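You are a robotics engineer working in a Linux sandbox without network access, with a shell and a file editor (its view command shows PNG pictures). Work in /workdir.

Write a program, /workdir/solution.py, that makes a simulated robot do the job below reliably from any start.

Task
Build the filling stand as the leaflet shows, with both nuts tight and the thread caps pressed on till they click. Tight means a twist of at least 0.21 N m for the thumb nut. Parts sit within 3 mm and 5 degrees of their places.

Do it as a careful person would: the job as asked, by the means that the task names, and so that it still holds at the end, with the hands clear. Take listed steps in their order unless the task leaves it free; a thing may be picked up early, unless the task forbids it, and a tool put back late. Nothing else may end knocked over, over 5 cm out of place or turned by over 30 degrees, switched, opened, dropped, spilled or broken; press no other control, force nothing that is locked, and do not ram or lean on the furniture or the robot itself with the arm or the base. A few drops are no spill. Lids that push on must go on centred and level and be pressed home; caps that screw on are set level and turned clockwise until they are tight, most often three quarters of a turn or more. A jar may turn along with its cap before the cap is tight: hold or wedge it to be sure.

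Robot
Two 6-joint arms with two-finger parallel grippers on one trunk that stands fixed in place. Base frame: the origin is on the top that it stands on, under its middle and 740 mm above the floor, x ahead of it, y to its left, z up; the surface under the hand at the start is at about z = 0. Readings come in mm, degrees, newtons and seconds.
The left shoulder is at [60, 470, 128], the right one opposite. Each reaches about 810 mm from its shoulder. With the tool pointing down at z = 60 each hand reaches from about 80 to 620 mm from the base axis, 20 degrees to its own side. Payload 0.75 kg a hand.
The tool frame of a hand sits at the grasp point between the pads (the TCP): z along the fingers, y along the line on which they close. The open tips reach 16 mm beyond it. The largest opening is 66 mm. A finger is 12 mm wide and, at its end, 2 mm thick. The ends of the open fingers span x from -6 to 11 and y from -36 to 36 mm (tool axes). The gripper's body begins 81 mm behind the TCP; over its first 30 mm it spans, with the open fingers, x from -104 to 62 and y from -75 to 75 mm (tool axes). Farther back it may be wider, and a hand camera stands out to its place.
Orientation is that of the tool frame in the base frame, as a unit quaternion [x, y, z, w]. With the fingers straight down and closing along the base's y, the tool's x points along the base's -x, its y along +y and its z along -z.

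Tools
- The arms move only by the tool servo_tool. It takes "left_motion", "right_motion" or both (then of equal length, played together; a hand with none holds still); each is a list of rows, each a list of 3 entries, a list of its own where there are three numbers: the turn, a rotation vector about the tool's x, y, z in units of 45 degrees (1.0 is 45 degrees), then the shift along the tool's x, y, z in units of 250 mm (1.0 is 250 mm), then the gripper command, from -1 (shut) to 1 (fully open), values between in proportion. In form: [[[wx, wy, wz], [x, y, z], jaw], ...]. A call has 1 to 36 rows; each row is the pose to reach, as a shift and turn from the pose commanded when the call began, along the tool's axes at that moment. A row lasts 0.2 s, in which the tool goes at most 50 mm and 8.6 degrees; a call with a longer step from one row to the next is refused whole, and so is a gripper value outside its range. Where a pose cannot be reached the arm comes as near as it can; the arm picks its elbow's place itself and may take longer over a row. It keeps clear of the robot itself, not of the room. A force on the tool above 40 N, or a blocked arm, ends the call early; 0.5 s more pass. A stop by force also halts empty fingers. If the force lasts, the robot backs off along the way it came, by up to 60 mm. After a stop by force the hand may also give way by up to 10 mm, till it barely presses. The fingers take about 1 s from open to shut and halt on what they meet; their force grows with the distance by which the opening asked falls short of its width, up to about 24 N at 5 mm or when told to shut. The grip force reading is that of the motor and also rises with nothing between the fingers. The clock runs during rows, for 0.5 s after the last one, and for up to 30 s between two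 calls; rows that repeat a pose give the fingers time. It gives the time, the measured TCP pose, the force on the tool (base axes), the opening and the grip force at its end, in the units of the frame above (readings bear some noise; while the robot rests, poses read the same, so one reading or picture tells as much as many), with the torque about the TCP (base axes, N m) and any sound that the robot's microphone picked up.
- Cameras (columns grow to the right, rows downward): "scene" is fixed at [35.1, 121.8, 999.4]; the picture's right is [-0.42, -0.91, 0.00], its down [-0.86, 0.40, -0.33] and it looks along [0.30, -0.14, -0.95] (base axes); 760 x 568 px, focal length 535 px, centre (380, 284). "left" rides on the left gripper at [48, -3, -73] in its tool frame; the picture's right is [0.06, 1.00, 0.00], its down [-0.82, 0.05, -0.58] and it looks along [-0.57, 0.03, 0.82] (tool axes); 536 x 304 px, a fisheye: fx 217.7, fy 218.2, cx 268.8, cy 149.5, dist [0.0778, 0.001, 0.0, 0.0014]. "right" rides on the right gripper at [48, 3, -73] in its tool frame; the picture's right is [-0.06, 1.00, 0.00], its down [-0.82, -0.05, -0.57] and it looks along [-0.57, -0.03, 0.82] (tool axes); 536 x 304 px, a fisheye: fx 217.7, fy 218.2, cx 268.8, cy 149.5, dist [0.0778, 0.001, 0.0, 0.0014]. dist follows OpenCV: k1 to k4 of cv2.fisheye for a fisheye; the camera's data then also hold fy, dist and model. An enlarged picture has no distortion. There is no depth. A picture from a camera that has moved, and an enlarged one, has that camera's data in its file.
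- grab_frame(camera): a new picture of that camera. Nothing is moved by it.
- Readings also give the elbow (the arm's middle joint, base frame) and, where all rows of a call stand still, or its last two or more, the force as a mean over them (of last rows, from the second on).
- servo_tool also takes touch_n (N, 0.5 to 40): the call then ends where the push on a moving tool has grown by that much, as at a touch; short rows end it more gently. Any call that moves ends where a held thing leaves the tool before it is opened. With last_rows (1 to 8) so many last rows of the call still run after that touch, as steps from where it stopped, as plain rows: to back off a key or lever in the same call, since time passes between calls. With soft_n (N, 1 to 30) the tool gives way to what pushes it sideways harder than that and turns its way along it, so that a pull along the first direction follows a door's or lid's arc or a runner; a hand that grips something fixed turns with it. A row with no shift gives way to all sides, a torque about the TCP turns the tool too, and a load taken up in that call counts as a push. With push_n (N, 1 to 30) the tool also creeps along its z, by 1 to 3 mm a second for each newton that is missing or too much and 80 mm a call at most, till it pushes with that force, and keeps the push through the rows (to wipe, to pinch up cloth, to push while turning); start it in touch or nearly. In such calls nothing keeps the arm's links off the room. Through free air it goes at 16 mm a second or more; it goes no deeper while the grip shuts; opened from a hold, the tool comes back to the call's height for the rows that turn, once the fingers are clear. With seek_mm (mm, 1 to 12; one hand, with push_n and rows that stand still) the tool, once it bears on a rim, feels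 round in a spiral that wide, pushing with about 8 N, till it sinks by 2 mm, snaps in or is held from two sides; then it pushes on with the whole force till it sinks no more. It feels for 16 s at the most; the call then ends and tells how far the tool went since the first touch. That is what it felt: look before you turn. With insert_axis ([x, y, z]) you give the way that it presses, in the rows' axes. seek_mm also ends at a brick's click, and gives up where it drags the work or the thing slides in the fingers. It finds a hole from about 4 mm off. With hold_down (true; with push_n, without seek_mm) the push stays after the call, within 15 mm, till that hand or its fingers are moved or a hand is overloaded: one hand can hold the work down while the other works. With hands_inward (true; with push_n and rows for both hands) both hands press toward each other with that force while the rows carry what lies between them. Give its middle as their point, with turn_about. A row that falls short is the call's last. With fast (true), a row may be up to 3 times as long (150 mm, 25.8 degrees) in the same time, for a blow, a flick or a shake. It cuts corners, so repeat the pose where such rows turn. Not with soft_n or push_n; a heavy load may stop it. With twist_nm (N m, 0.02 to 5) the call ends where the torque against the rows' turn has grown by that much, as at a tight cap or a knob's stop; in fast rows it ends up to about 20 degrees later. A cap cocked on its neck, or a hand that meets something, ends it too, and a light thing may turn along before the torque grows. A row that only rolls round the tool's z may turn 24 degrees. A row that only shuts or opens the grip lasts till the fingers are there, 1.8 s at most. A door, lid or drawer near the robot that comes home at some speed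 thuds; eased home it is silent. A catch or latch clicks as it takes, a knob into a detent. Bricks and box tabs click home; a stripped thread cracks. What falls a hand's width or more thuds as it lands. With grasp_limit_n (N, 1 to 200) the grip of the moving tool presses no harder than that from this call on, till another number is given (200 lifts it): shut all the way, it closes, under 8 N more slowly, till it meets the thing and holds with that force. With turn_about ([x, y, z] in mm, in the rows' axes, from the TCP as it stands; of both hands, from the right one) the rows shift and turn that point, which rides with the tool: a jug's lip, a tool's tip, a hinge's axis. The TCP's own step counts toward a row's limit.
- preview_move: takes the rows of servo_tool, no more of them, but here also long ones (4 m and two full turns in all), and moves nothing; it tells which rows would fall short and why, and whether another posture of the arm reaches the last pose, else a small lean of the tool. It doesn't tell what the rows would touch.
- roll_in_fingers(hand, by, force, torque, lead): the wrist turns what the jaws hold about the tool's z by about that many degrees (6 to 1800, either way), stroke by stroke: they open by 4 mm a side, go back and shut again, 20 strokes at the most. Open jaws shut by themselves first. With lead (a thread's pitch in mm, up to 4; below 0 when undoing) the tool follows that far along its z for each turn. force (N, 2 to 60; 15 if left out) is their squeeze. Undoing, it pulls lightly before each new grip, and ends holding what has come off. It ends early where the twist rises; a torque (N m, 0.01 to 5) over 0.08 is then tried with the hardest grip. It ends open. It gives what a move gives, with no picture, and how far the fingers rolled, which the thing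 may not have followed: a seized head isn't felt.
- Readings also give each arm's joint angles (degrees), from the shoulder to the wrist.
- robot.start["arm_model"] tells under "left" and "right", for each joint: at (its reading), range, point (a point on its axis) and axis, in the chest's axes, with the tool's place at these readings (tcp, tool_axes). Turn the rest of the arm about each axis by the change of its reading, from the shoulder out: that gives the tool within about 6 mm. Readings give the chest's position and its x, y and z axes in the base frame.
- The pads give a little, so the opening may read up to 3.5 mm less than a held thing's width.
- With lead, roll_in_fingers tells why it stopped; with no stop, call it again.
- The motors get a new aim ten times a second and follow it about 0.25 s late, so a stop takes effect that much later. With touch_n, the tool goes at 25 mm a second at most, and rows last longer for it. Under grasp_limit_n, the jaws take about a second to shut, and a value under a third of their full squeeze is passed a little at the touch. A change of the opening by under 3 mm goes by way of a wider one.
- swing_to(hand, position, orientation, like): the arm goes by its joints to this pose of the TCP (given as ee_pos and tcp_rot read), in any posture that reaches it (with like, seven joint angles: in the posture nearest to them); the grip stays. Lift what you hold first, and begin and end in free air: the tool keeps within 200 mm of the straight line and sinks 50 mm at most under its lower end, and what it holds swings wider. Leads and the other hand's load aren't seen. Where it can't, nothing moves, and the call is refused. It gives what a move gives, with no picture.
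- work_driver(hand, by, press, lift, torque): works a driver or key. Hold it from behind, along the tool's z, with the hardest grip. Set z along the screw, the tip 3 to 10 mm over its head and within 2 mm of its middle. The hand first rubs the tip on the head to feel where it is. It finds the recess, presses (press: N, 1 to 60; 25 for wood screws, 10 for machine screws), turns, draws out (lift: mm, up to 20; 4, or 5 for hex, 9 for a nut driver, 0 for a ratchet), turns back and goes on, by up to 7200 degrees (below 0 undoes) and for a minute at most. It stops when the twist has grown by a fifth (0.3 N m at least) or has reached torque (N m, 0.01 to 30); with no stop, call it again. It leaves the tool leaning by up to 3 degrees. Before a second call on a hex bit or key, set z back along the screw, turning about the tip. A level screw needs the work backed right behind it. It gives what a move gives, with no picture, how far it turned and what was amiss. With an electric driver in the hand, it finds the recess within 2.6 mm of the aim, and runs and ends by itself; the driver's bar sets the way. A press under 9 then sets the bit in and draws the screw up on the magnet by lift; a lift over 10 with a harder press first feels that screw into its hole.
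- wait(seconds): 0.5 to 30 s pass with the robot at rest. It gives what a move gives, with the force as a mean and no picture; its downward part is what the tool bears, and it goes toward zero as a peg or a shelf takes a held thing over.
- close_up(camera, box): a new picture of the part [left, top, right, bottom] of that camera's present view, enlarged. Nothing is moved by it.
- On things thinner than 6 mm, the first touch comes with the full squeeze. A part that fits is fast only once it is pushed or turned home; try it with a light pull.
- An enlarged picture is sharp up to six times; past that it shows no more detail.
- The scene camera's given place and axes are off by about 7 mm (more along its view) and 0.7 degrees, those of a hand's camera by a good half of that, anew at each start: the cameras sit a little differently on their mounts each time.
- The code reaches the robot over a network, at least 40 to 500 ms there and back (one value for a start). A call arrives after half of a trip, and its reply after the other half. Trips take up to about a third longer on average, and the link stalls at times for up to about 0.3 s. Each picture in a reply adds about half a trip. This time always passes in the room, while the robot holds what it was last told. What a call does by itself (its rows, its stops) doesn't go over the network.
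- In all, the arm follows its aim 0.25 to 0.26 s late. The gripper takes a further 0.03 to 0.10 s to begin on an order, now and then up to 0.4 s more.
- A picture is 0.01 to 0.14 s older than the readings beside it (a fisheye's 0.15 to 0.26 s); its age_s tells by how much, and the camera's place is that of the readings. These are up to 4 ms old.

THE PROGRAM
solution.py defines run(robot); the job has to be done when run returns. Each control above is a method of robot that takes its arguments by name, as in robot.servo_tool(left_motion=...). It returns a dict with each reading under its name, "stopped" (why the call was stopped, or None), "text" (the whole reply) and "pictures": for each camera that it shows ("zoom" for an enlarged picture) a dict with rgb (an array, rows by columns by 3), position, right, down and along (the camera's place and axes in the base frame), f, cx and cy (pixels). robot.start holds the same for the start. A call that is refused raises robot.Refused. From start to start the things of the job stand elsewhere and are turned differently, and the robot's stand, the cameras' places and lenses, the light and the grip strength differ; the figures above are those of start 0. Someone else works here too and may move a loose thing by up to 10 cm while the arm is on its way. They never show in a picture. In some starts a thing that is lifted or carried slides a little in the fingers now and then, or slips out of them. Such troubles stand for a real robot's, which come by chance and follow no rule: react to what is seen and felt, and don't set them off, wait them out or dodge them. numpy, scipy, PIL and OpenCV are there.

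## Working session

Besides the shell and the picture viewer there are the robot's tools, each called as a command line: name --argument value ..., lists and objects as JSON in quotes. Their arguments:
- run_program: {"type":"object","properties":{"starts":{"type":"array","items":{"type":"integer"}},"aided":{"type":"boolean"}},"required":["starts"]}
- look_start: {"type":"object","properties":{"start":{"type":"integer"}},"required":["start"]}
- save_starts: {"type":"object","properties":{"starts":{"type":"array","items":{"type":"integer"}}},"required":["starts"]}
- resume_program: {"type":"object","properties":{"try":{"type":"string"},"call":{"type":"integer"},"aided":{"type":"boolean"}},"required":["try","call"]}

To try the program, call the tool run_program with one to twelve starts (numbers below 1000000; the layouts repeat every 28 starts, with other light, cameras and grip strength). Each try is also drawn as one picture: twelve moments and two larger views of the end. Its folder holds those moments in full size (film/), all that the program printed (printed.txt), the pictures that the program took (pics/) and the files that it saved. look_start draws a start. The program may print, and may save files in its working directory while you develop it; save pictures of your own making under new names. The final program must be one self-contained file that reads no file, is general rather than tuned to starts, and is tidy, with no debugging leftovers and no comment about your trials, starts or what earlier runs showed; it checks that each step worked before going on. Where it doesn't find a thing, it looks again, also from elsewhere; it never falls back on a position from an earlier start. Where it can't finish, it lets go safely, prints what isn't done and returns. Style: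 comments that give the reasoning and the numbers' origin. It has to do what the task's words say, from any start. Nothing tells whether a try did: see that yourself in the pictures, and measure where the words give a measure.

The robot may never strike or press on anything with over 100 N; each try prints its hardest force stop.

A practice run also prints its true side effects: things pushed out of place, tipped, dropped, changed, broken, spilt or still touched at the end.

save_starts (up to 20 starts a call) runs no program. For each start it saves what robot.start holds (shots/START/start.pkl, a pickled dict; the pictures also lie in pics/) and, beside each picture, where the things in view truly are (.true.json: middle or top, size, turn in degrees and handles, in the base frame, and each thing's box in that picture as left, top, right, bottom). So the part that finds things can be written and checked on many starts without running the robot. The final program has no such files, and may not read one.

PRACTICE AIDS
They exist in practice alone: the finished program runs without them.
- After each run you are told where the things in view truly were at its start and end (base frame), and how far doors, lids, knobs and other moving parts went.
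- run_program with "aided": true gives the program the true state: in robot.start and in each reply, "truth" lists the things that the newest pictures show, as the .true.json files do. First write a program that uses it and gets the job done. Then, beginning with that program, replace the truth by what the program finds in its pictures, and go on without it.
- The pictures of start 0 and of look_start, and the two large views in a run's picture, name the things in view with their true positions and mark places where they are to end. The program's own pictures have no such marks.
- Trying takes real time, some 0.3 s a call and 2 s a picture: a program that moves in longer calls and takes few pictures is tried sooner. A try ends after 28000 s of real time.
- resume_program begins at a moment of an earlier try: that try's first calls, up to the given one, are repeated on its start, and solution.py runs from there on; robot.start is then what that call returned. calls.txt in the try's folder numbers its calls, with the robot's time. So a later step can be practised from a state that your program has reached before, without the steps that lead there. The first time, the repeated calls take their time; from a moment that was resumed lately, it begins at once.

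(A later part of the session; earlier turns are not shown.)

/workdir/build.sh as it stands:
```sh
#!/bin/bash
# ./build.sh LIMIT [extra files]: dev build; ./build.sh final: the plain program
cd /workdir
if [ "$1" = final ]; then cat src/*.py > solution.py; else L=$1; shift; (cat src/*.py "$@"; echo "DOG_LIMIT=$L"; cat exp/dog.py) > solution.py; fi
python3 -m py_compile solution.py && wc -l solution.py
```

```bash
cd /workdir; cat src/f_find.py
```

```text
# ------------------------------------------------------------------------------------- finding

def grid(*ranges):
    return np.stack(np.meshgrid(*[np.arange(*r) for r in ranges], indexing="ij"), -1).reshape(-1, len(ranges))


def blocked(world, view, parts, grown):
    """The pixels that arms and these parts cover."""
    mask = np.zeros(view.size[::-1], np.uint8)
    for T, solid in world.screens(view) + world.solids(parts):
        points = carry(inv(view.T) @ T, solid.points)
        points = points[points[:, 2] > 5]
        if len(points) > 2:
            cv2.fillConvexPoly(mask, cv2.convexHull(np.clip(view.pixels(points), -9999, 9999).astype(np.int32)), 1)
    return cv2.dilate(mask, np.ones((2 * grown + 1,) * 2, np.uint8)) > 0


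@functools.cache
def template(shape, azimuth, elevation, samples, lying):
    """Some of the edges that show from a direction, which is given in steps of 20 degrees.
    Seen from the side, a part shows little but its silhouette."""
    eye = shape.heart + turn(2, azimuth * 20 * DEG) @ turn(1, -elevation * 20 * DEG) @ X * 600
    edges = shape.seen_from(eye)
    for solid in shape.solids if lying else ():
        edges = edges[~solid.hides(2 * edges[:, :3] - eye, eye, -0.8)]
    return edges[np.linspace(0, len(edges) - 1, min(samples, len(edges))).astype(int)].astype(np.float32)


def edge_evidence(views, shape, poses, slack, samples):
    """For each pose, how well the shape's edges show there, as a mean over the views that see
    it (about 1 at best), with `slack` mm of blur. Hopeless poses are dropped along the way."""
    total, count, alive = np.zeros(len(poses)), np.zeros(len(poses)), np.arange(len(poses))
    poses = poses.astype(np.float32)
    for view in views:
        back = inv(view.T).astype(np.float32)
        spots = carry(back, poses[alive, :3, 3])
        near = (spots[:, 2] > 20) & (abs(view.pixels(spots) - view.size / 2) < 0.5 * view.size + 0.2 * view.f).all(1)
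        if not near.any():
            continue
        which, T = alive[near], back @ poses[alive[near]]
        eyes = -np.einsum("nij,ni->nj", T[:, :3, :3], T[:, :3, 3]) - shape.heart
        angles = np.c_[np.arctan2(eyes[:, 1], eyes[:, 0]), np.pi / 2 - between(eyes, Z)]
        if not shape.boxes:                     # a round part is turned to face the camera
            T[:, :3, :3], angles[:, 0] = T[:, :3, :3] @ turn(2, angles[:, 0]), 0
        angles = np.round(angles / (20 * DEG))
        sides = angles @ [100, 1]
        blur, free = max(0.8, slack * view.f / np.median(T[:, 2, 3])), view.free[..., None]
        field = np.dstack([cv2.GaussianBlur(view.field * free, (0, 0), blur) * free * np.float32(np.hypot(1, 0.8 * blur)), free])
        for side in np.unique(sides):
            alike = np.flatnonzero(sides == side)
            edges = template(shape, *angles[alike[0]], samples, poses[0, 2, 2] < 0.7)
            for some in np.array_split(alike, 1 + len(alike) // 1500):
                ahead = [T[some, k, :3] @ edges[:, 3:].T for k in range(3)]
                x, y, z = (T[some, k, :3] @ edges[:, :3].T + T[some, k, 3:] for k in range(3))
                x, y = x / z.clip(1), y / z.clip(1)
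                u, v = ahead[0] - x * ahead[2], ahead[1] - y * ahead[2]
                found = sample(field, np.dstack([x, y]) * np.float32(view.f) + np.float32(view.centre))
                total[which[some]] += along_edges(found, u, v).mean(1)
                count[which[some]] += found[..., 2].mean(1)
        alive = alive[(count[alive] < 1.5) | (total[alive] > (0.22 - 0.2 / count[alive].clip(1)) * count[alive])]
    return total / (count + 0.7)


def best_places(views, shape, poses, places, steps, count, samples):
    """Tries all places, then a finer grid round the best ones; gives merits and poses."""
    merit = edge_evidence(views, shape, poses(places), steps[0] / 2, samples)
    near = places[peaks(places, merit, 20, count), None] + grid(*[(-step, 1.1 * step, step / 3) for step in steps])
    if not len(near):
        return []
    near = poses(near.reshape(-1, len(steps))).reshape(len(near), -1, 4, 4)
    merit = edge_evidence(views, shape, near.reshape(-1, 4, 4), 1.5, 2 * samples).reshape(len(near), -1)
    return sorted(((m.max(), T[m.argmax()]) for m, T in zip(merit, near)), key=lambda found: -found[0])


def peaks(places, merit, apart, count):
    """Indices of the best places that lie this far apart."""
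    merit, found = merit.copy(), []
    while len(found) < count and merit.max(initial=0) > 0:
        found.append(merit.argmax())
        merit[norm(places[:, :2] - places[found[-1], :2], axis=1) < apart] = 0
    return found


def looks(views, shape, T):
    """A round part's brightness against the table around it, its chroma and its hue."""
    _, z0, r1, z1 = shape.widest
    inner = carry(T, np.vstack([circle(0.7 * r1, z1), circle(0.5 * r1, (z0 + z1) / 2)]))
    outer = circle(max(shape.reach, shape.height / 3) + 14, 0, count=24) + inner.mean(0) * [1, 1, 0]
    found = []
    for view in views:
        uvs = [view.project(points) for points in (inner, outer)]
        uvs = [uv[view.inside(uv) & (sample(view.free, uv) > 0.5)] for uv in uvs]
        if len(uvs[0]) > 20 and len(uvs[1]) > 5:
            own, ground = (np.median(sample(view.lab, uv), 0) for uv in uvs)
            found.append([own[0] / ground[0], *own[1:]])
    brightness, a, b = np.median(found, 0) if found else [np.nan] * 3
    return brightness, np.hypot(a, b), np.arctan2(b, a)


# The loose parts in the order in which they are looked for, the plainest first, so that their
# edges are out of the way for the faint ones. How many there are, their brightness against the
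# table, whether they are coloured, and the least edge evidence, about 2/3 of what they show.
LOOSE = {"funnel": (3, (0.2, 1.3), True, 0.6), "lid": (3, (0.4, 1.4), True, 0.6),
         "spacer": (2, (0, 0.48), False, 0.45), "strainer": (3, (0.6, 1.5), False, 0.52),
         "cap": (2, (1.1, 2.5), False, 0.5), "nut": (2, (0.33, 1.05), False, 0.5),
         "bottle": (3, (0.65, 1.35), False, 0.36)}
VIVID = 20                  # chroma: the table shows up to 12, the coloured parts 28 and more
# A part that has fallen over: its axis' angle from upright, and the height of its origin.
LYING = {"funnel": (65 * DEG, 4.6), "bottle": (90 * DEG, 24.5), "spacer": (90 * DEG, 9.0)}
TABLE = (20, 700), (-570, 420)
# Parts stand level on the table, a funnel in its rack 2 mm higher; one that lies may rest on something.
STANDING, FALLEN = spread(2, 0.7, 0.3), spread(3, 2, 3)


def resting(kind, places):
    """Poses for rows of x, y (standing) or of x, y and heading (lying, with its middle at x, y)."""
    spots = np.c_[places[:, :2], np.zeros(len(places))]
    if places.shape[1] == 2:
        return pose(spots)
    angle, height = LYING[kind]
    R = turn(2, places[:, 2]) @ turn(1, angle)
    return pose(spots - R[..., 2] * [1, 1, 0] * SHAPES[kind].height / 2 + height * Z, R)


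def mask_known(world, views):
    """Marks in each view what is still free to show an unknown part, and what is bare table."""
    table = grid((*TABLE[0], 20), (*TABLE[1], 20), (0, 1, 1))
    # The leaflet is left out, as it is the ground behind the parts that lie against it.
    covering = [p for p in world.placed() if not p.shape.clear and p.kind != "leaflet"]
    for view in views:
        view.T = world.camera(view, world.x)
        view.free = np.float32(~blocked(world, view, covering, 2))
        if view.bare is None:
            uv = view.project(table)
            uv = uv[sample(view.free, uv) > 0.5]
            tint = view.lab[..., 1:] / (view.lab[..., :1] + 16)      # the same in light and shadow
            view.bare = np.zeros(view.size[::-1], bool)
            if len(uv) > 10:
                ground, light = np.median(sample(tint, uv), 0), np.median(sample(view.lab, uv)[:, 0])
                view.bare = (norm(tint - ground, axis=2) < 0.055) & (abs(view.lab[..., 0] / light - 1) < 0.45)


def votes(views, points, mask):
    """In how many views the mask holds at each point, and how many see that point at all."""
    found = np.zeros((len(points), 2))
    for view in views:
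        found += sample(np.dstack([view.free * mask(view), view.free]), view.project(points))
    return found.T


def candidates(world, views, kind, region):
    """Poses and hues that look like a part of this kind: standing ones first, the best first."""
    shape, (_, (dark, bright), coloured, least) = SHAPES[kind], LOOSE[kind]
    likely = lambda view: view.bare if shape.clear else ~view.bare & ((norm(view.lab[..., 1:], axis=2) > VIVID) == coloured)
    poses = functools.partial(resting, kind)
    for steps in [(4.0, 4.0)] + [(7.0, 7.0, 15 * DEG)] * (kind in LYING):
        mask_known(world, views)
        places = grid(*[(*span, step) for span, step in zip((*region, (0, 2 * np.pi)), steps)])
        hearts = carry(poses(places), shape.heart[None])[:, 0]
        yes, seen = votes(views, hearts, likely)
        keep = np.flatnonzero(yes > 0.3 + 0.35 * seen)
        for merit, T in best_places(views, shape, poses, places[keep[world.vacant(hearts[keep])]], steps, 15, 32):
            brightness, chroma, hue = looks(views, shape, T)
            if (merit > (least if len(steps) == 2 else 0.35) and dark < brightness < bright and (chroma > VIVID) == coloured
                    and world.vacant(carry(T, (shape.skin + shape.heart) / 2)).all()):
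                yield T, hue


def try_pose(world, views, part, T, doubt, holder=None):
    """Fits a part that is not placed yet, from this pose on, in the pictures that show it largest.
    True poses show over half of their edges (a bottle 0.4), false ones a third at the most."""
    before = world.x.copy(), world.P.copy()
    world.put(part, T, doubt, holder)
    heart = carry(world.where(part), part.shape.heart[None])
    views = [view for view in views if world.visible(view, heart, but=[part])[0]]
    shares = np.array([world.fit(view, [part])[0] for view in sorted(views, key=lambda v: norm(v.T[:3, 3] - heart) / v.f)[:6]])
    if np.isfinite(shares).any() and np.nanmedian(shares) > (0.34 if part.shape.clear else 0.45):
        return True
    (world.x, world.P), part.T = before, None
    return False


def find_loose(world, views, kind, region=TABLE):
    """Places those parts of this kind that the world has lost or not found yet."""
    alike = [part for part in world.parts if part.kind == kind]
    for T, hue in candidates(world, views, kind, region) if any(part.T is None for part in alike) else ():
        # Red and orange lie 20 degrees of hue apart.
        fitting = [part for part in alike if part.hue is not None and abs(hue - part.hue) < 10 * DEG]
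        missing = [part for part in fitting or alike if part.T is None and (fitting or part.hue is None)]
        if missing and try_pose(world, views, missing[0], T, STANDING if T[2, 2] > 0.9 else FALLEN):
            if LOOSE[kind][2] and missing[0].hue is None:
                missing[0].hue = hue
            if all(part.T is not None for part in alike):
                return


def find_flat(world, views, kind, region, askew):
    """The pose of the base, tray, rail or leaflet, or None. All lie across in front of the robot,
    within `askew` degrees; the rail rests on blocks or on the table, and the leaflet leans back."""
    places = grid((*region[0], 6), (*region[1], 10), ((-90 - askew) * DEG, (-89 + askew) * DEG, 3 * DEG))
    mask_known(world, views)
    for height, lean in {"rail": [(14, 0), (0, 0)], "leaflet": [(0, 29.5 * DEG)]}.get(kind, [(0, 0)]):
        poses = lambda g: pose(np.c_[g[:, :2], np.full(len(g), height)], turn(2, g[:, 2]) @ turn(0, -lean))
        found = best_places(views, SHAPES[kind], poses, places, (6.0, 10.0, 3 * DEG), 8, 80)
        if found and found[0][0] > 0.25:
            return found[0][1]
    return None


def colours_on_leaflet(world, views, leaflet):
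    """The hues of the three discs in the panel "from above" (bottom right), from left to right."""
    mask_known(world, views)
    sheet = np.stack(np.meshgrid(np.arange(105.0, 210), [0.0], np.arange(10.0, 85), indexing="ij"), -1)[:, 0]
    for view in views:
        uv = view.project(carry(world.where(leaflet), sheet))
        ab = sample(view.lab, uv)[..., 1:]
        vivid = cv2.morphologyEx(np.uint8(norm(ab, axis=2) > VIVID), cv2.MORPH_OPEN, np.ones((3, 3), np.uint8)) > 0
        across = np.flatnonzero(vivid.any(1))
        if (sample(view.free, uv) > 0.5).mean() > 0.95 and len(across) > 40:
            thirds = [np.median(ab[rows][vivid[rows]], 0) for rows in np.array_split(across, 3)]
            return [np.arctan2(b, a) for a, b in thirds]
    return None


class Clutter:
    """Other things on the table. A cell of space is filled if several pictures show something
    unknown there, hardly any shows the table behind it, and the cell below is filled too.
    That errs on the large side."""

    CORNER, COUNTS, CELL = np.array([0.0, -600, 15]), (76, 116, 15), 10.0

    def __init__(self, world, views):
        mask_known(world, views)
        strange, seen = votes(views, self.CORNER + self.CELL * grid(*[(0, n, 1) for n in self.COUNTS]), lambda view: ~view.bare)
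        filled = np.logical_and.accumulate(((strange > 2.5) & (strange > 0.87 * seen)).reshape(self.COUNTS), axis=2)
        self.distances = np.float32(self.CELL * (ndimage.distance_transform_edt(~filled) - 0.5))

    def distance(self, points):
        index = np.moveaxis((points - self.CORNER) / self.CELL, -1, 0)
        above = np.maximum(index[2] - self.COUNTS[2] + 1, 0) * self.CELL
        return np.hypot(ndimage.map_coordinates(self.distances, index, order=1, mode="nearest").clip(0), above)
```

```bash
cd /workdir; cat src/g_plan.py
```

```text
# ------------------------------------------------------------------------------------ planning

PAD = np.array([3.0, 0, 11])        # the middle of a fingertip's pad, in tool axes
HOVER = 45.0                        # above a grasp: the fingers clear the part, the camera sees it
HIT = 1000.0                        # the cost of a posture that touches something
# The mast in the middle and the arms' feet.
FIXTURES = [Solid(np.vstack([circle(r, 0), circle(r, z)]) + y * Y)
            for y, r, z in ((0, 24, 700), (0, 55, 70), (470, 110, 30), (-470, 110, 30), (470, 70, 170), (-470, 70, 170))]


class Handling:
    """How a kind of part is held and fitted. A grip is the height of the fingertips on the part,
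    its width there, and the tool's leans about the line on which the fingers close (degrees).
    `clear` and `entry` are the heights over its seat at which it is free, and meets the rim."""

    def __init__(self, grips, clear, entry, step=15, squeeze=200):
        self.clear, self.entry, self.squeeze = clear, entry, squeeze
        tips, self.widths, leans = np.array([(z, w, lean * DEG) for z, w, leans in grips for lean in leans]).T
        middles = np.outer(tips + 6.5 * abs(np.sin(leans)) + 5 * np.cos(leans), Z)
        self.grips = pose(middles, pointing_down(0.0, leans)) @ pose(-PAD)
        self.spins = pose(R=turn(2, np.arange(0, 360, step) * DEG))


# Thin walls crack at about 30 N, so bottles and funnels get half of that.
HANDLING = {
    "tray": Handling([(5, 59, range(-20, 21, 5))], 24, 22, step=180),
    "rail": Handling([(-3, 40, range(-20, 21, 5))], 38, 38, step=180),
    "bottle": Handling([(139, 26, range(-20, 51, 10)), (92, 49, range(60, 101, 10))], 18, 18, squeeze=15),
    "spacer": Handling([(32, 18, range(-30, 61, 10))], 88, 88),
    "nut": Handling([(6, 28, range(-30, 41, 10))], 22, 22),
    "cap": Handling([(3, 16, range(-30, 41, 10))], 10, 10),
    "funnel": Handling([(60, 56, range(-20, 91, 10))], 31, 10, squeeze=15),
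    "strainer": Handling([(8, 11.4, range(-20, 31, 10))], 20, 20),
    "lid": Handling([(13, 14.4, range(-20, 51, 10))], 6.5, 6.5),
}
Seat = collections.namedtuple("Seat", "holder T takers")
Plan = collections.namedtuple("Plan", "cost urgency part arm grip pick_spin seat place_spin")


class Room:
    """What an arm has to keep away from; `alone` if the other arm will be parked by then."""

    def __init__(self, world, arm, but=(), alone=True):
        self.world, self.arm = world, arm
        solids = world.solids([p for p in world.placed() if p not in but and p.holder is not arm])
        solids += [(pose(), solid) for solid in FIXTURES]
        solids += [solid for other in world.arms if other is not arm and not alone for solid in world.arm_solids(other)]
        self.solids = [(inv(T), solid, carry(T, solid.points).min(0), carry(T, solid.points).max(0)) for T, solid in solids]

    def cost(self, q, width, wanted, load=None):
        """Per posture, a cost that grows as gaps fall under the wanted one. `load` are the
        points of a held part, in tool axes."""
        world, arm = self.world, self.arm
        points, radii = arm_balls(arm, world.true_joints(arm, q), width)
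        points = carry(world.foot(arm), points)
        if load is not None:
            points, radii = np.hstack([points, carry(world.tool(arm, q), load)]), np.r_[radii, np.zeros(len(load))]
        flat, sizes = points.reshape(-1, 3), np.tile(radii, len(q))
        gaps, columns, reach = flat[:, 2] - sizes, flat.T.copy(), sizes + wanted
        for back, solid, low, high in self.solids:
            near = np.flatnonzero((columns[1] > low[1] - reach) & (columns[1] < high[1] + reach) & (columns[2] < high[2] + reach))
            near = near[(columns[0, near] > low[0] - reach[near]) & (columns[0, near] < high[0] + reach[near])]
            if len(near):
                gaps[near] = np.minimum(gaps[near], solid.distance(carry(back, flat[near])) - sizes[near])
        lack, clutter = ((1 - g.reshape(len(q), -1) / wanted).clip(0, 1.5) ** 2 for g in (gaps, world.from_clutter(flat) - sizes))
        return 3 * lack.max(1) + 0.3 * lack.sum(1) + 0.15 * clutter.sum(1) + HIT * (gaps.reshape(len(q), -1).min(1) < 0)


def open_for(width):
    return min(width + 14, WIDEST)


def awkwardness(q):
    """The wrist aims finely only while it is well bent, and a stretched elbow steers badly."""
    cost = (np.maximum(45 - q[..., 4] / DEG, 0) / 15) ** 2 + (np.maximum(36 - q[..., 2] / DEG, 0) / 10) ** 2
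    cost += (np.maximum(abs(q[..., 3]) / DEG - 30, 0) / 50) ** 2 + (q[..., 5] / (170 * DEG)) ** 2
    return np.nan_to_num(cost + 3.0 * (np.minimum(q - LOWEST, HIGHEST - q) < 4 * DEG).any(-1))


def climb(arm, q):
    """Postures from q on, each 20 mm higher, as straight up as the arm's reach allows."""
    postures, weights = [q], np.repeat([1, 250.0], 3)
    start = arm.tool(q)
    for height in np.arange(20.0, max(460 - start[2, 3], 70), 20):
        for _ in range(2):
            T, J = arm.tool(q), arm.jacobian(q) * weights
            miss = np.r_[start[:3, 3] + height * Z - T[:3, 3], to_twist(start @ inv(T))[3:]] * weights
            J[2] *= q[2] > LOWEST[2] + 4 * DEG
            q = np.clip(q + np.linalg.solve(J @ J.T + 200 * np.eye(6), J @ miss), LOWEST, HIGHEST)
        postures.append(q)
    return np.array(postures)


class Grasps:
    """For each grip and spin, what speaks against an arm taking or leaving a part so at pose T.
    Lean and posture count double where the part has to be fitted."""

    def __init__(self, world, arm, part, T, holder, fitting):
        self.handling = handling = HANDLING[part.kind]
        # A funnel's solid is filled, but the fingers do fit into it.
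        self.room = Room(world, arm, [part] + [holder] * (part.kind == "strainer"))
        top = max(HOVER, handling.clear + 14) if holder else HOVER
        tools, lifts = T @ handling.spins @ handling.grips[:, None], np.linspace(0, top, 2 + int(top / 40))
        self.q = q = world.posture(arm, raised(tools[:, :, None], lifts))
        able = (abs(np.diff(q, axis=2)) < 35 * DEG).all((2, 3))
        costs = np.full(able.shape, np.inf)
        for width in np.unique(handling.widths):
            some = able & (handling.widths == width)[:, None]
            if some.any():
                costs[some] = self.room.cost(q[some].reshape(-1, 6), open_for(width), 10.0).reshape(-1, len(lifts)).max(1)
        costs += (awkwardness(q).max(2) + (between(-tools[..., :3, 2], Z) / (25 * DEG)) ** 2) * (1.0 if fitting else 0.5)
        costs += (tools[..., 2, 1] / 0.2) ** 2             # the fingers should close on the level
        self.costs, self.climbed = np.where(costs < HIT, costs, np.inf), set()

    def try_way_out(self, grip, spin):
        """Adds the cost of the way up from there, which takes too long to work out for all.
        Tells whether that was new."""
        if (grip, spin) in self.climbed:
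            return False
        self.climbed.add((grip, spin))
        cost = self.room.cost(climb(self.room.arm, self.q[grip, spin, -1]), open_for(self.handling.widths[grip]), 15.0).max()
        self.costs[grip, spin] += cost if cost < HIT else np.inf
        return True


def seat_pose(world, seat):
    return world.where(seat.holder) @ seat.T if seat.holder else seat.T


def takings(world, part):
    return [Grasps(world, arm, part, world.where(part), part.holder, False) for arm in world.arms]


def leavings(world, part, seat):
    return [Grasps(world, arm, part, seat_pose(world, seat), seat.holder, seat.holder is not None) for arm in world.arms]


def join(part, picks, seat, places):
    """The best plan from the grasps at both ends. The grip is kept, while a part may spin freely.
    Hard seats are urgent, as room gets short; a part that is hard to take may get easier."""
    while True:
        totals = np.array([pick.costs.min(1) + place.costs.min(1) for pick, place in zip(picks, places)])
        side, grip = np.unravel_index(totals.argmin(), totals.shape)
        pick, place = picks[side], places[side]
        spins, cost = (pick.costs[grip].argmin(), place.costs[grip].argmin()), totals.min()
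        if np.isinf(cost) or not (pick.try_way_out(grip, spins[0]) | place.try_way_out(grip, spins[1])):
            urgency = 2 * place.costs[grip].min() - cost if cost < RELAY else HIT
            return Plan(cost, urgency, part, pick.room.arm, grip, spins[0], seat, spins[1])


RELAY = 10.0            # from this cost on, a stop on the way is looked for


def free_spots(world, part, near, count):
    """Seats on bare table with room for the hand, those that are nearest to all given points first."""
    spots = grid((100, 481, 20), (-440, 301, 20), (20, 21, 1))
    solids = world.solids([p for p in world.placed() if p is not part]) + [(pose(), solid) for solid in FIXTURES]
    room = np.min([solid.distance(carry(inv(T), spots)) for T, solid in solids] + [world.from_clutter(spots)], 0) - part.shape.widest[2]
    merit = (room > 25) * (2000 - norm(spots[:, None] - near, axis=2).max(1) + 2 * np.minimum(room, 70))
    return [Seat(None, pose(spots[i] * [1, 1, 0]), [part]) for i in peaks(spots, merit, 55, count)]


def relay(world, direct, others):
    """The direct plan, or the first leg by way of a stop where the other arm or another grip
    takes over. A funnel stands badly on its spout, so it rather stops in another one's hole."""
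    part, plans = direct.part, [direct]
    picks, places = takings(world, part), leavings(world, part, direct.seat)
    spots = free_spots(world, part, np.array([arm.shoulder for arm in world.arms]), 8)
    for stop in spots + others * (part.kind == "funnel"):
        there = leavings(world, part, stop)
        first, second = join(part, picks, stop, there), join(part, there, direct.seat, places)
        toll = 20 if part.kind == "funnel" and stop.holder is None else 3
        plans.append(first._replace(cost=first.cost + second.cost + toll))
    return min(plans, key=lambda plan: plan.cost)


def occupant(world, seat):
    there = [p for p in world.placed() if p.kind == seat.takers[0].kind and p.holder is seat.holder]
    return next((p for p in there if norm((p.T - seat.T)[:2, 3]) < 10), None)


def choose(world, seats):
    """Shares out the parts that are left among the open seats, and plans the most urgent move."""
    parts = [p for p in world.placed() if any(p in seat.takers for seat in seats) and not (p.seated and len(seats[0].takers) > 1)]
    picks = {part: takings(world, part) for part in parts}
    plans = {(part, i): join(part, picks[part], seat, leavings(world, part, seat))
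             for part in parts for i, seat in enumerate(seats) if part in seat.takers}
    shares = [[plans[pair] for pair in zip(order, itertools.count()) if pair in plans] for order in itertools.permutations(parts)]
    share = min(shares, key=lambda share: sum(min(plan.cost, 3 * RELAY) - HIT for plan in share))
    for plan in sorted(share, key=lambda plan: -plan.urgency):
        if occupant(world, plan.seat) in (None, plan.part):
            if plan.cost > RELAY and not plan.part.shape.boxes:
                plan = relay(world, plan, [s for s in seats if s is not plan.seat and not occupant(world, s)])
            if np.isfinite(plan.cost):
                return plan
    raise Trouble(f"no hand finds a way to bring a {parts[0].kind} to its place")


def plan_strokes(world, nut):
    """The arm and its tool's poses on a nut, 10 degrees apart, for a long clockwise stroke.
    Where the nut is too far for a plumb tool, the tool leans and swings round the stud."""
    spins, options = pose(R=turn(2, -np.arange(0, 720, 10) * DEG)), []
    for arm, lean in itertools.product(world.arms, np.arange(0, 25, 3) * DEG):
        grips = spins @ pose((11.5 + 6.5 * np.sin(lean)) * Z, pointing_down(0.0, lean)) @ pose(-PAD * Z)
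        q = world.posture(arm, raised((world.where(nut) @ grips)[:, None], np.array([0.0, 12])))
        able = np.isfinite(q).all((1, 2)) & (q[:, 1, 2] > LOWEST[2] + 6 * DEG)
        if able.any():
            able[able] = Room(world, arm, [nut]).cost(q[able, 0], open_for(28), 4.0) < 1
        runs, count = ndimage.label(able[1:] & able[:-1] & (abs(np.diff(q[:, 0], axis=0)) < 25 * DEG).all(1))
        for run in range(1, count + 1):
            some = np.flatnonzero(runs == run)[1:31]
            if len(some) > 5:
                options.append((lean / (4 * DEG) + 30 / len(some) + 0.3 * awkwardness(q[some]).mean(), arm, grips[some]))
    if not options:
        raise Trouble("no hand has room to turn the nut")
    return min(options, key=lambda option: option[0])[1:]


def route(world, arm, goal):
    """Joint waypoints to the goal: up, across and down, no higher than it takes to keep 25 mm off."""
    room, load = Room(world, arm, alone=False), arm.load and carry(world.on_holder(arm.load), arm.load.shape.skin)
    cost = lambda q: room.cost(q, max(arm.width, arm.opening), 25.0, load)
    up, down = climb(arm, arm.q), climb(arm, goal)
    up_costs, down_costs = (np.cumsum(np.r_[0, cost(q)[1:] + 0.1]) for q in (up, down))
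    best, best_cost = None, HIT
    for i, j in sorted(itertools.product(range(0, len(up), 2), range(0, len(down), 2)), key=lambda ij: up_costs[ij[0]] + down_costs[ij[1]]):
        if up_costs[i] + down_costs[j] >= best_cost:
            break
        # A joint that swings the whole arm moves the hand by up to 10 mm a degree.
        count = 2 + int((abs(up[i] - down[j]) / DEG * [10, 8, 6, 3, 3, 2]).max() / 18)
        total = up_costs[i] + down_costs[j] + cost(np.linspace(up[i], down[j], count)[1:]).sum()
        if total < best_cost:
            best, best_cost = np.vstack([up[1:i + 1], down[j::-1]]), total
    if best is None:
        raise Trouble(f"the {arm.side} arm finds no free way")
    return best
```

```bash
cd /workdir; cat src/h_hands.py
```

```text
# -------------------------------------------------------------------------------------- skills

SEEN = 0.3                          # the share of its edges that a part shows where it truly is
# How far a part may have slid in the fingers, been pushed on the table, or missed its seat.
SLID, PUSHED, MISSED = spread(3, 4, 6, 3), spread(4, 0, 0, 2), spread(4, 6, 7, 2)
PITCH, RUN_DOWN = 2.0, 7.7          # of a nut's thread; a nut slides freely down to this height
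TIGHT = 0.32                        # N m: 0.21 are asked, and the reading is good to 0.05


class Hands:
    """Looking, taking a part, fitting it and making it fast, with checks at every turn."""

    def __init__(self, robot):
        self.robot = robot
        self.arms = [Arm(robot, "right"), Arm(robot, "left")]
        self.world = World(self.arms, robot.start)
        self.whole = View(robot.start["pictures"]["scene"])

    # Looking.

    def snap(self, arm, box):
        camera = arm.side if arm else "scene"
        return self.world.view(self.robot.close_up(camera=camera, box=[int(v) for v in box])["pictures"]["zoom"], arm)

    def look(self, arm, part):
        """A picture from the hand, some 75 degrees wide, centred on the part's row."""
        camera = self.world.tool(arm) @ self.world.mounts[arm]
        x, y, z = carry(inv(camera) @ self.world.where(part), part.shape.heart[None])[0]
        lens = self.robot.start["pictures"][arm.side]
        row = np.clip(lens["cy"] + lens["f"] * np.arctan2(y, z), 20, 284)
        return self.snap(arm, [118, row - 20, 418, row + 20])

    def overlook(self, points, margin):
        """A picture from the scene camera, enlarged to these points and so many pixels round them."""
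        uv, size = self.whole.project(points), self.whole.size
        return self.snap(None, [*np.clip(uv.min(0) - margin, 0, size - 40), *np.clip(uv.max(0) + margin, 40, size)])

    def inspect(self, arm, part, doubt, from_above=False):
        """Fits a part to new pictures, and with it the stand if it is on it or about to be.
        Tells whether the part showed; a stand that doesn't show where it was is a Trouble."""
        world = self.world
        stand = world.stand() if part.holder else []
        parts = [part] + [p for p in stand if p is not part and not p.shape.clear]
        suspects = {part: doubt, **{base: PUSHED for base in stand[:1]}}
        views = [self.look(arm, part)]
        if from_above:
            views.append(self.overlook(carry(world.where(part), part.shape.skin), 25))
        shares = np.fmax.reduce([world.refit(view, parts, suspects, SEEN * (np.arange(len(parts)) == 0)) for view in views])
        if np.isfinite(shares[1:]).any() and np.nanmax(shares[1:]) < SEEN:
            stand[0].sure = False
            raise Trouble("the stand is not where it was")
        return shares[0] >= SEEN

    # Moving.

    def expect(self, arm, stopped):
        """After a move: a held part must still fill the fingers, and nothing must have stopped the arm."""
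        part = arm.load
        if part and arm.width < arm.held - 4:
            arm.load = part.holder = part.T = None
            raise Trouble(f"the {part.kind} has slipped out of the fingers")
        if stopped:
            raise Trouble(f"the {arm.side} arm was stopped: {stopped}")

    def move(self, arm, path, **options):
        if not np.isfinite(path).all():
            raise Trouble(f"that is out of the {arm.side} arm's reach")
        self.expect(arm, arm.follow(path, **options))

    def drive(self, arm, T):
        goal = self.world.posture(arm, T)
        self.move(arm, route(self.world, arm, goal) if np.isfinite(goal).all() else goal)

    def park(self, arm):
        """Ahead of its own foot, the arm is out of the other one's way and of the scene camera's."""
        T = pose([230, 530 * arm.out, 330], pointing_down(10 * DEG * arm.out))
        if norm((self.world.tool(arm) - T)[:3, 3]) > 30:
            self.drive(arm, T)

    def travel(self, arm, T):
        for other in self.arms:
            if other is not arm:
                self.park(other)
        self.drive(arm, T)

    def slide(self, arm, T, step=12.0, **options):
        """Moves the tool in a straight line."""
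        here = self.world.tool(arm)
        twist = to_twist(inv(here) @ T)
        shares = np.linspace(0, 1, 2 + int(norm(twist[:3]) / 20))[1:]
        self.move(arm, self.world.posture(arm, here @ from_twist(np.outer(shares, twist))), step=step, **options)

    def lift(self, arm, height, step=16.0):
        self.move(arm, climb(arm, arm.q)[1:1 + int(np.ceil(height / 20))], step=step)

    def settle(self, arm, point, target, within, heights, heading=None):
        """Brings a point of the tool over a target: within so many mm, between two heights.
        Shoulder and elbow stick and then jump by millimetres, so the wrist does the fine work.
        If the heights leave a gap, the point will sink on the arc that the shoulder alone gives.
        `heading` is a direction on the tool and the one it is to have; it counts at 100 mm."""
        for tries in range(16):
            T, J = self.world.tool(arm), arm.jacobian(self.world.true_joints(arm, arm.q), point)
            miss, change = target - carry(T, point[None])[0], np.zeros(6)
            rise = 0.0 if heights[0] < -miss[2] < heights[1] else miss[2] + np.mean(heights)
            miss -= J[1, :3] / J[1, 2] * (miss[2] if heights[0] > 0 else rise)
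            miss[2] = np.cross(T[:3, :3] @ heading[0], heading[1])[2] if heading else 0
            if not rise and norm(miss * [1, 1, 100]) < within * (1 + tries / 10):
                return
            # A straight wrist can't steer both ways; then the swivel, and at last the elbow, helps.
            pair = next((p for p in ([3, 4], [0, 4]) if norm(J[p, :2], -2) > 90), [0, 2])
            joints = pair + [5] * bool(heading)
            change[1] = rise / J[1, 2]
            change[joints] = np.linalg.lstsq(J[joints][:, [0, 1, 5][:len(joints)]].T, miss[:len(joints)], rcond=None)[0]
            self.expect(arm, arm.nudge(change.clip(-1.5 * DEG, 1.5 * DEG)))

    def sink(self, arm, point, height, pushes=3):
        """Lowers a point of the tool to a height by the shoulder alone. Where it lands on something,
        each further push is about 2 N harder, from some 4 N on. Gives what is left of the way."""
        left = lambda: carry(self.world.tool(arm), point[None])[0, 2] - height
        idle = 0
        while left() > 0 and idle < pushes and not (arm.load and arm.load.fast):
            before = left()
            change = np.eye(6)[1] * -(min(before, 2) + idle + 0.5) / arm.jacobian(arm.q, point)[1, 2]
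            self.expect(arm, arm.nudge(change, free=False))
            idle = idle + 1 if before - left() < 0.3 else 0
            if arm.load and arm.load.kind == "cap" and arm.heard and ("snap" in arm.heard or "click" in arm.heard):
                arm.load.fast = True
        return left()

    # Handling.

    def pick(self, plan):
        world, arm, part, handling = self.world, plan.arm, plan.part, HANDLING[plan.part.kind]
        grip, width = handling.grips[plan.grip], handling.widths[plan.grip]
        grasp = lambda: world.where(part) @ handling.spins[plan.pick_spin] @ grip
        arm.opening = open_for(width)
        self.travel(arm, raised(grasp(), HOVER))
        world.unsettle(part, spread(1, 0, 0))
        if not self.inspect(arm, part, PUSHED):
            part.sure = False
            raise Trouble(f"the {part.kind} is not where it was")
        self.slide(arm, raised(grasp(), 1.5))
        self.settle(arm, PAD, carry(grasp(), PAD[None])[0], 1.0, (-2, 2))
        held = inv(world.tool(arm)) @ grasp() @ inv(grip)
        self.expect(arm, arm.grip(0, grasp_limit_n=handling.squeeze))
        # The pads give by up to 3.5 mm.
        if not -4.5 < arm.width - width < 2:
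            met, part.sure = arm.width, False
            arm.grip(open_for(width))
            raise Trouble(f"the fingers met {met:.0f} mm instead of the {part.kind}")
        # The fingers centre it between them; along them it stays where it was.
        held[1, 3] -= carry(held, carry(grip, PAD[None]))[0, 1]
        height = max(HOVER, handling.clear + 14) if part.holder else HOVER
        world.put(part, held, np.array([1, 0.4, 0.8, 0.7 * DEG, 1.5 * DEG, 0.7 * DEG * bool(part.shape.boxes)]), arm)
        arm.load, arm.held, part.seated = part, arm.width, False
        self.lift(arm, height)

    def place(self, plan):
        """Fits the held part into its seat and lets go; it is let go only when it is down."""
        world, arm, part, seat, handling = self.world, plan.arm, plan.part, plan.seat, HANDLING[plan.part.kind]
        clear, entry = (handling.clear, handling.entry) if seat.holder else (10, 0)
        seated = lambda: seat_pose(world, seat) @ handling.spins[plan.place_spin]
        over = lambda height: seated() @ pose(height * Z) @ inv(world.on_holder(part))
        self.travel(arm, over(clear + 14))
        for attempt in range(4):
            if seat.holder and seat.holder.kind == "funnel":
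                world.unsettle(seat.holder, spread(0.7, 0, 0.4))            # it has play in the rail
            if not self.inspect(arm, part, SLID, from_above=attempt > 0 or bool(part.shape.boxes)):
                raise Trouble(f"the {part.kind} doesn't show in the fingers")
            nose, floor = world.on_holder(part)[:3, 3], seated()[2, 3]
            heading = (world.on_holder(part)[:3, 0], seated()[:3, 0]) if part.shape.boxes else None
            self.slide(arm, over(entry + 6))
            self.settle(arm, nose, carry(seated(), entry * Z[None])[0], 0.4, (2, 7), heading)
            entered = self.sink(arm, nose, floor + max(entry - 4, 0.5)) < 1.5
            if not entered and attempt and seat.holder and seat.holder.kind != "funnel":
                arm.send([arm.aim] * 2, push_n=4, seek_mm=4, insert_axis=(-world.tool(arm)[2, :3]).tolist())
                self.expect(arm, None)
                entered = world.where(part)[2, 3] < floor + entry - 3
            if entered:
                if world.where(part)[2, 3] > floor + 8:
                    self.slide(arm, over(3.0), step=8.0)
                # A cap is pushed on until it snaps, which takes about 10 N.
                left = self.sink(arm, nose, floor - 2, 8) - 2 if part.kind == "cap" else self.sink(arm, nose, floor + 0.3)
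                if part.fast or left < 2.5:
                    return self.release(plan)
            self.slide(arm, over(clear + 14))
            world.unsettle(part, SLID / 4)
            world.unsettle(world.stand()[0], PUSHED / 4)
        raise Trouble(f"the {part.kind} does not go in")

    def release(self, plan):
        """Opens the fingers, draws back, and looks whether the part sits as the task asks."""
        world, arm, part, seat = self.world, plan.arm, plan.part, plan.seat
        arm.load = None
        world.put(part, seat.T, spread(0.7, 0.5, 0.6, 0.3 * bool(part.shape.boxes)) if seat.holder else STANDING, seat.holder)
        part.sure = False
        self.expect(arm, arm.grip(open_for(HANDLING[part.kind].widths[plan.grip])))
        self.lift(arm, HOVER)
        part.sure = self.inspect(arm, part, MISSED, from_above=bool(part.shape.boxes))
        off = inv(seat.T) @ world.on_holder(part)
        part.seated = bool(seat.holder) and norm(off[:3, 3]) < 3 and between(off[:3, 2], Z) < 4 * DEG

    def tighten(self, nut, home):
        """Runs a nut down to its seat at height `home` under a light grip, which slips before the
        thread is harmed, then turns it on by small steps under a firm one until it is tight."""
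        world = self.world
        arm, grips = plan_strokes(world, nut)
        stroke = lambda: world.where(nut) @ grips
        middle = lambda: carry(stroke()[0], PAD[None] * Z)[0]
        arm.opening = open_for(28)
        self.travel(arm, raised(stroke()[0], 25))
        for _ in range(int(1.6 * 36 * RUN_DOWN / PITCH / len(grips)) + 6):
            world.unsettle(nut, spread(0, 1, 0))
            if not self.inspect(arm, nut, MISSED):
                nut.sure = False
                raise Trouble("the nut is not on its stud")
            height = world.on_holder(nut)[2, 3] - home
            self.slide(arm, stroke()[0])
            self.settle(arm, PAD * Z, middle(), 0.5, (-1.5, 1.5))
            self.expect(arm, arm.grip(0, grasp_limit_n=10))
            # The hand goes down a little faster than the thread, so that it never pulls at the stand.
            path = world.posture(arm, raised(stroke(), -np.linspace(0.5, 1.5 + PITCH * len(grips) / 36, len(grips))))
            path += arm.q - world.posture(arm, stroke()[0])
            stopped = arm.follow(path, step=48.0, twist_nm=0.1)
            LOG('   stroke from', round(height, 2), 'turned', (arm.q[5] - path[0, 5]) / DEG, 'twist', arm.twist, arm.width, stopped, world.tool(arm)[:3, 3] - stroke()[0][:3, 3])
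            if stopped and height < 1.5 + PITCH * len(grips) / 36:
                nut.fast = self.wrench(arm, nut)
            self.expect(arm, arm.grip(open_for(28)))
            if nut.fast:
                world.put(nut, pose(nut.T[:3, 3] * [1, 1, 0] + home * Z), spread(0.3, 0.3, 0.3), nut.holder)
                return self.lift(arm, HOVER)
            back = path[:1 + norm(path - arm.q, axis=1).argmin()][::-1]
            self.move(arm, back + arm.q - back[0], step=48.0)
        raise Trouble("the nut does not get tight")

    def wrench(self, arm, nut):
        """With a firm grip, turns the wrist on a little at a time until it bears the twist."""
        self.expect(arm, arm.grip(0, grasp_limit_n=200))
        for _ in range(20):
            self.expect(arm, arm.send([arm.aim + np.eye(6)[5] * 1.5 * DEG] * 2))
            LOG('   wrench %.2f aim-q %.2f q %.1f' % (arm.twist, (arm.aim[5] - arm.q[5]) / DEG, arm.q[5] / DEG), arm.heard)
            if arm.twist > TIGHT:
                break
        tight = arm.twist > TIGHT
        self.expect(arm, arm.send([arm.resting_aim(arm.q)]))
        return tight
```

```bash
cd /workdir; cat src/i_job.py
```

```text
# ----------------------------------------------------------------------------------------- job

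FLAT = ("base", "tray", "rail")
# Where the hands look from: x, y, z of the TCP, then heading, lean and roll. Each spot of the
# table shows from three sides or more, and the fingers pass over the finished stand.
LOOKOUTS = {
    "right": [(230, -300, 330, 35, 10, 0), (340, -230, 320, 125, 0, 0), (290, -110, 310, 70, 25, 0),
              (300, -220, 360, 20, 5, -20), (340, -270, 320, -50, 0, 0), (400, -400, 320, 10, 10, 0),
              (210, -400, 320, -60, 0, 0), (200, -240, 310, 165, 0, 0)],
    "left": [(340, 220, 320, -20, 5, 0), (420, 230, 320, 0, 15, 0), (290, 110, 310, -70, 20, 0),
             (230, 140, 350, -25, 10, -15), (210, 210, 320, -150, 0, 0)]}
NUT_HOME = SHOULDER + 50 + 8        # on the post's shoulder stand the spacer and the rail


class Job:
    """Finds the things and goes through the leaflet's steps."""

    def __init__(self, robot):
        self.robot, self.hands = robot, Hands(robot)
        self.world, self.arms = self.hands.world, self.hands.arms
        self.base, self.tray, self.rail, self.leaflet = map(self.world.add, (*FLAT, "leaflet"))
        for kind, (count, *_) in LOOSE.items():
            for _ in range(count):
                self.world.add(kind)
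        self.hues, self.surveys, self.plan = None, 0, None

    def all(self, kind):
        return [part for part in self.world.parts if part.kind == kind]

    def pictures(self):
        """The table from the scene camera, whole and in six tiles, and from the free hands.
        Every survey looks from somewhat other places than the one before."""
        hands = self.hands
        for arm in self.arms:
            hands.park(arm)
        scene = [self.world.view(self.robot.grab_frame(camera="scene")["pictures"]["scene"])]
        for x, y in itertools.product((190, 510), (-410, -115, 180)):
            scene.append(hands.overlook(np.array(list(itertools.product((x - 150, x + 150), (y - 140, y + 140), (0, 60)))), 0))
        close, aside = [], np.sin(2.0 * self.surveys)
        for arm in self.arms:
            for x, y, z, heading, lean, roll in () if arm.load else LOOKOUTS[arm.side]:
                with contextlib.suppress(Trouble):
                    arm.opening = WIDEST
                    hands.travel(arm, pose([x - 30 * abs(aside), y, z], pointing_down((heading + 20 * aside) * DEG, lean * DEG, roll * DEG)))
                    close.append(hands.snap(arm, [110, 0, 426, 130]))
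        self.surveys += 1
        return scene, close

    def recheck(self, views, parts):
        """Loses the parts that no longer show where they were; gives those that had been seated."""
        seated = []
        for part in parts:
            if part.T is not None and not isinstance(part.holder, Arm) and not (part.holder and part.sure):
                T, holder, part.T = self.world.on_holder(part), part.holder, None
                doubt = MISSED / 2 if holder else FALLEN if T[2, 2] < 0.9 else STANDING + spread(0, 0, 0, 1) * bool(part.shape.boxes)
                if not try_pose(self.world, views, part, T, doubt, holder) and part.seated:
                    seated.append((part, T, holder))
            part.sure = True
        return seated

    def calibrate(self, scene, close):
        """Base, tray and rail have long sharp edges. Fitting them in all pictures tells the errors
        of the cameras and arms. Pictures that show most go first, and misfits get further turns."""
        world = self.world
        flat = [part for part in world.placed() if part.kind in FLAT and not isinstance(part.holder, Arm)]
        views = pending = scene + sorted(close, key=lambda view: -sum(map(len, world.edges(view, flat, world.x))))
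        for _ in range(3):
            pending = [view for view in pending if (world.fit(view, flat, 0.4) < 0.4).any()]
        if self.surveys == 1:
            world.P *= 4            # the first fits were made about a poor guess, so they count for less
            for view in views:
                world.fit(view, flat, 0.4)

    def survey(self):
        """Looks at the whole table: checks what is known, and searches for what isn't."""
        world, (scene, close) = self.world, self.pictures()
        views = scene[1:] + close
        flat = [self.base, self.tray, self.rail]
        were = {part: world.where(part)[:2, 3] for part in flat if part in world.placed()}
        seated = self.recheck(scene, flat)
        for part in flat:
            if part.T is None:
                # A thing that was seen before has been moved by 100 mm at the most.
                region = were[part][:, None] + [-130, 130] if part in were else ((180, 620), (-320, 100))
                T = find_flat(world, scene[:1], part.kind, region, 24 if self.surveys == 1 else 90)
                if T is not None:
                    world.put(part, T, spread(10, 0.5 if part is self.rail else 0.1, 0.05, 2))
                    part.seated = False
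        if self.base.T is None:
            raise Trouble("the base is not to be seen")
        self.calibrate(scene, close)
        if self.leaflet.T is None:
            T = find_flat(world, scene[:1] + close[:3], "leaflet", self.base.T[:2, 3:] + [[180, 330], [-140, 140]], 24)
            if T is not None:
                world.put(self.leaflet, T, spread(3, 1, 1, 1))
                world.fit(scene[0], [self.leaflet])
        seated += self.recheck(views, [part for part in world.parts if part.kind in LOOSE])
        for kind in LOOSE:
            find_loose(world, views, kind)
        # A part that was felt to be down in its seat, and is nowhere else, is merely hidden there.
        for part, T, holder in seated:
            part.seated = part.T is None
            if part.seated:
                world.put(part, T, MISSED / 4, holder)
        if self.hues is None and self.leaflet.T is not None:
            self.hues = colours_on_leaflet(world, views, self.leaflet)
        world.clutter = Clutter(world, views)

    def by_colour(self, kind):
        """Funnels or lids in the order of the leaflet's colours, from left to right."""
        parts = sorted(self.all(kind), key=lambda part: part.hue)
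        return [parts[rank] for rank in np.argsort(np.argsort(self.hues))]

    def seats(self, kind):
        """Where the parts of a step go. The heights are those at which the parts come to rest."""
        at = lambda x, z: pose([x, 0, z])
        if kind in ("funnel", "lid"):
            holders = [self.rail] * 3 if kind == "funnel" else self.by_colour("funnel")
            places = [at(x, -23) for x in POCKETS] if kind == "funnel" else [at(0, 71.5)] * 3
            return [Seat(holder, T, [part]) for holder, T, part in zip(holders, places, self.by_colour(kind))]
        places = {"tray": [(self.base, at(0, PLATE))], "bottle": [(self.tray, at(x, 4)) for x in POCKETS],
                  "spacer": [(self.base, at(x, SHOULDER)) for x in POSTS], "rail": [(self.base, at(0, SHOULDER + 50))],
                  "nut": [(self.base, at(x, NUT_HOME + RUN_DOWN)) for x in POSTS],
                  "cap": [(self.base, at(x, STUD_TOP - 10)) for x in POSTS],
                  "strainer": [(funnel, at(0, 58)) for funnel in self.all("funnel")]}[kind]
        return [Seat(holder, T, self.all(kind)) for holder, T in places]

    def advance(self, kind):
        """Does the next thing that this step needs; tells whether the step is complete."""
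        world, hands = self.world, self.hands
        needed = [self.base, self.leaflet] + self.all(kind)
        if not all(part.sure for part in world.parts) or any(part.T is None for part in needed) or (kind == "funnel" and not self.hues):
            self.survey()
            return False
        if self.plan and self.plan.arm.load:
            # What would not go in gets one more go, then is set down to be taken anew.
            plan, self.plan = self.plan, self.set_down(self.plan)
            hands.place(plan)
            return False
        for nut in self.all("nut"):
            if nut.seated and not nut.fast:
                hands.tighten(nut, NUT_HOME)
                return False
        done = lambda part, seat: part in seat.takers and part.seated and (part.fast or kind != "cap")
        seats = [seat for seat in self.seats(kind) if not done(occupant(world, seat), seat)]
        if seats:
            self.plan = choose(world, seats)
            hands.pick(self.plan)
            hands.place(self.plan)
        return not seats

    def set_down(self, plan):
        """The plan with the nearest free spot of the table for a seat."""
        for spot in free_spots(self.world, plan.part, self.world.where(plan.part)[None, :3, 3], 12):
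            costs = Grasps(self.world, plan.arm, plan.part, spot.T, None, False).costs[plan.grip]
            if costs.min() < 2 * RELAY and not plan.part.shape.boxes:
                return plan._replace(seat=spot, place_spin=costs.argmin())
        return plan

    def draw_back(self):
        """After a trouble, any hand that is low goes straight up."""
        for arm in self.arms:
            with contextlib.suppress(Trouble):
                if not arm.load and arm.opening < 1:
                    arm.grip(min(arm.width + 14, WIDEST))
                if self.world.tool(arm)[2, 3] < 290:
                    self.hands.lift(arm, min(310 - self.world.tool(arm)[2, 3], 60 if self.surveys else 200))

    def step(self, kind):
        for _ in range(20):
            try:
                if self.advance(kind):
                    return True
            except Trouble as trouble:
                print(f"{kind}: {trouble}")
                self.draw_back()
        return False

    def build(self):
        steps = ["tray", "bottle", "spacer", "rail", "nut", "cap", "funnel", "strainer", "lid"]
        for arm in self.arms:
            arm.regain_aim()
        self.draw_back()
        while steps and self.step(steps[0]):
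            steps.pop(0)
        for arm in self.arms:
            with contextlib.suppress(Trouble):
                self.hands.park(arm)
        print("Not done: " + ", ".join(steps) if steps else "The filling stand is built.")


def run(robot):
    Job(robot).build()
```

```bash
cd /workdir; ./build.sh 700 exp/trace.py
```

```text
1802 solution.py
```

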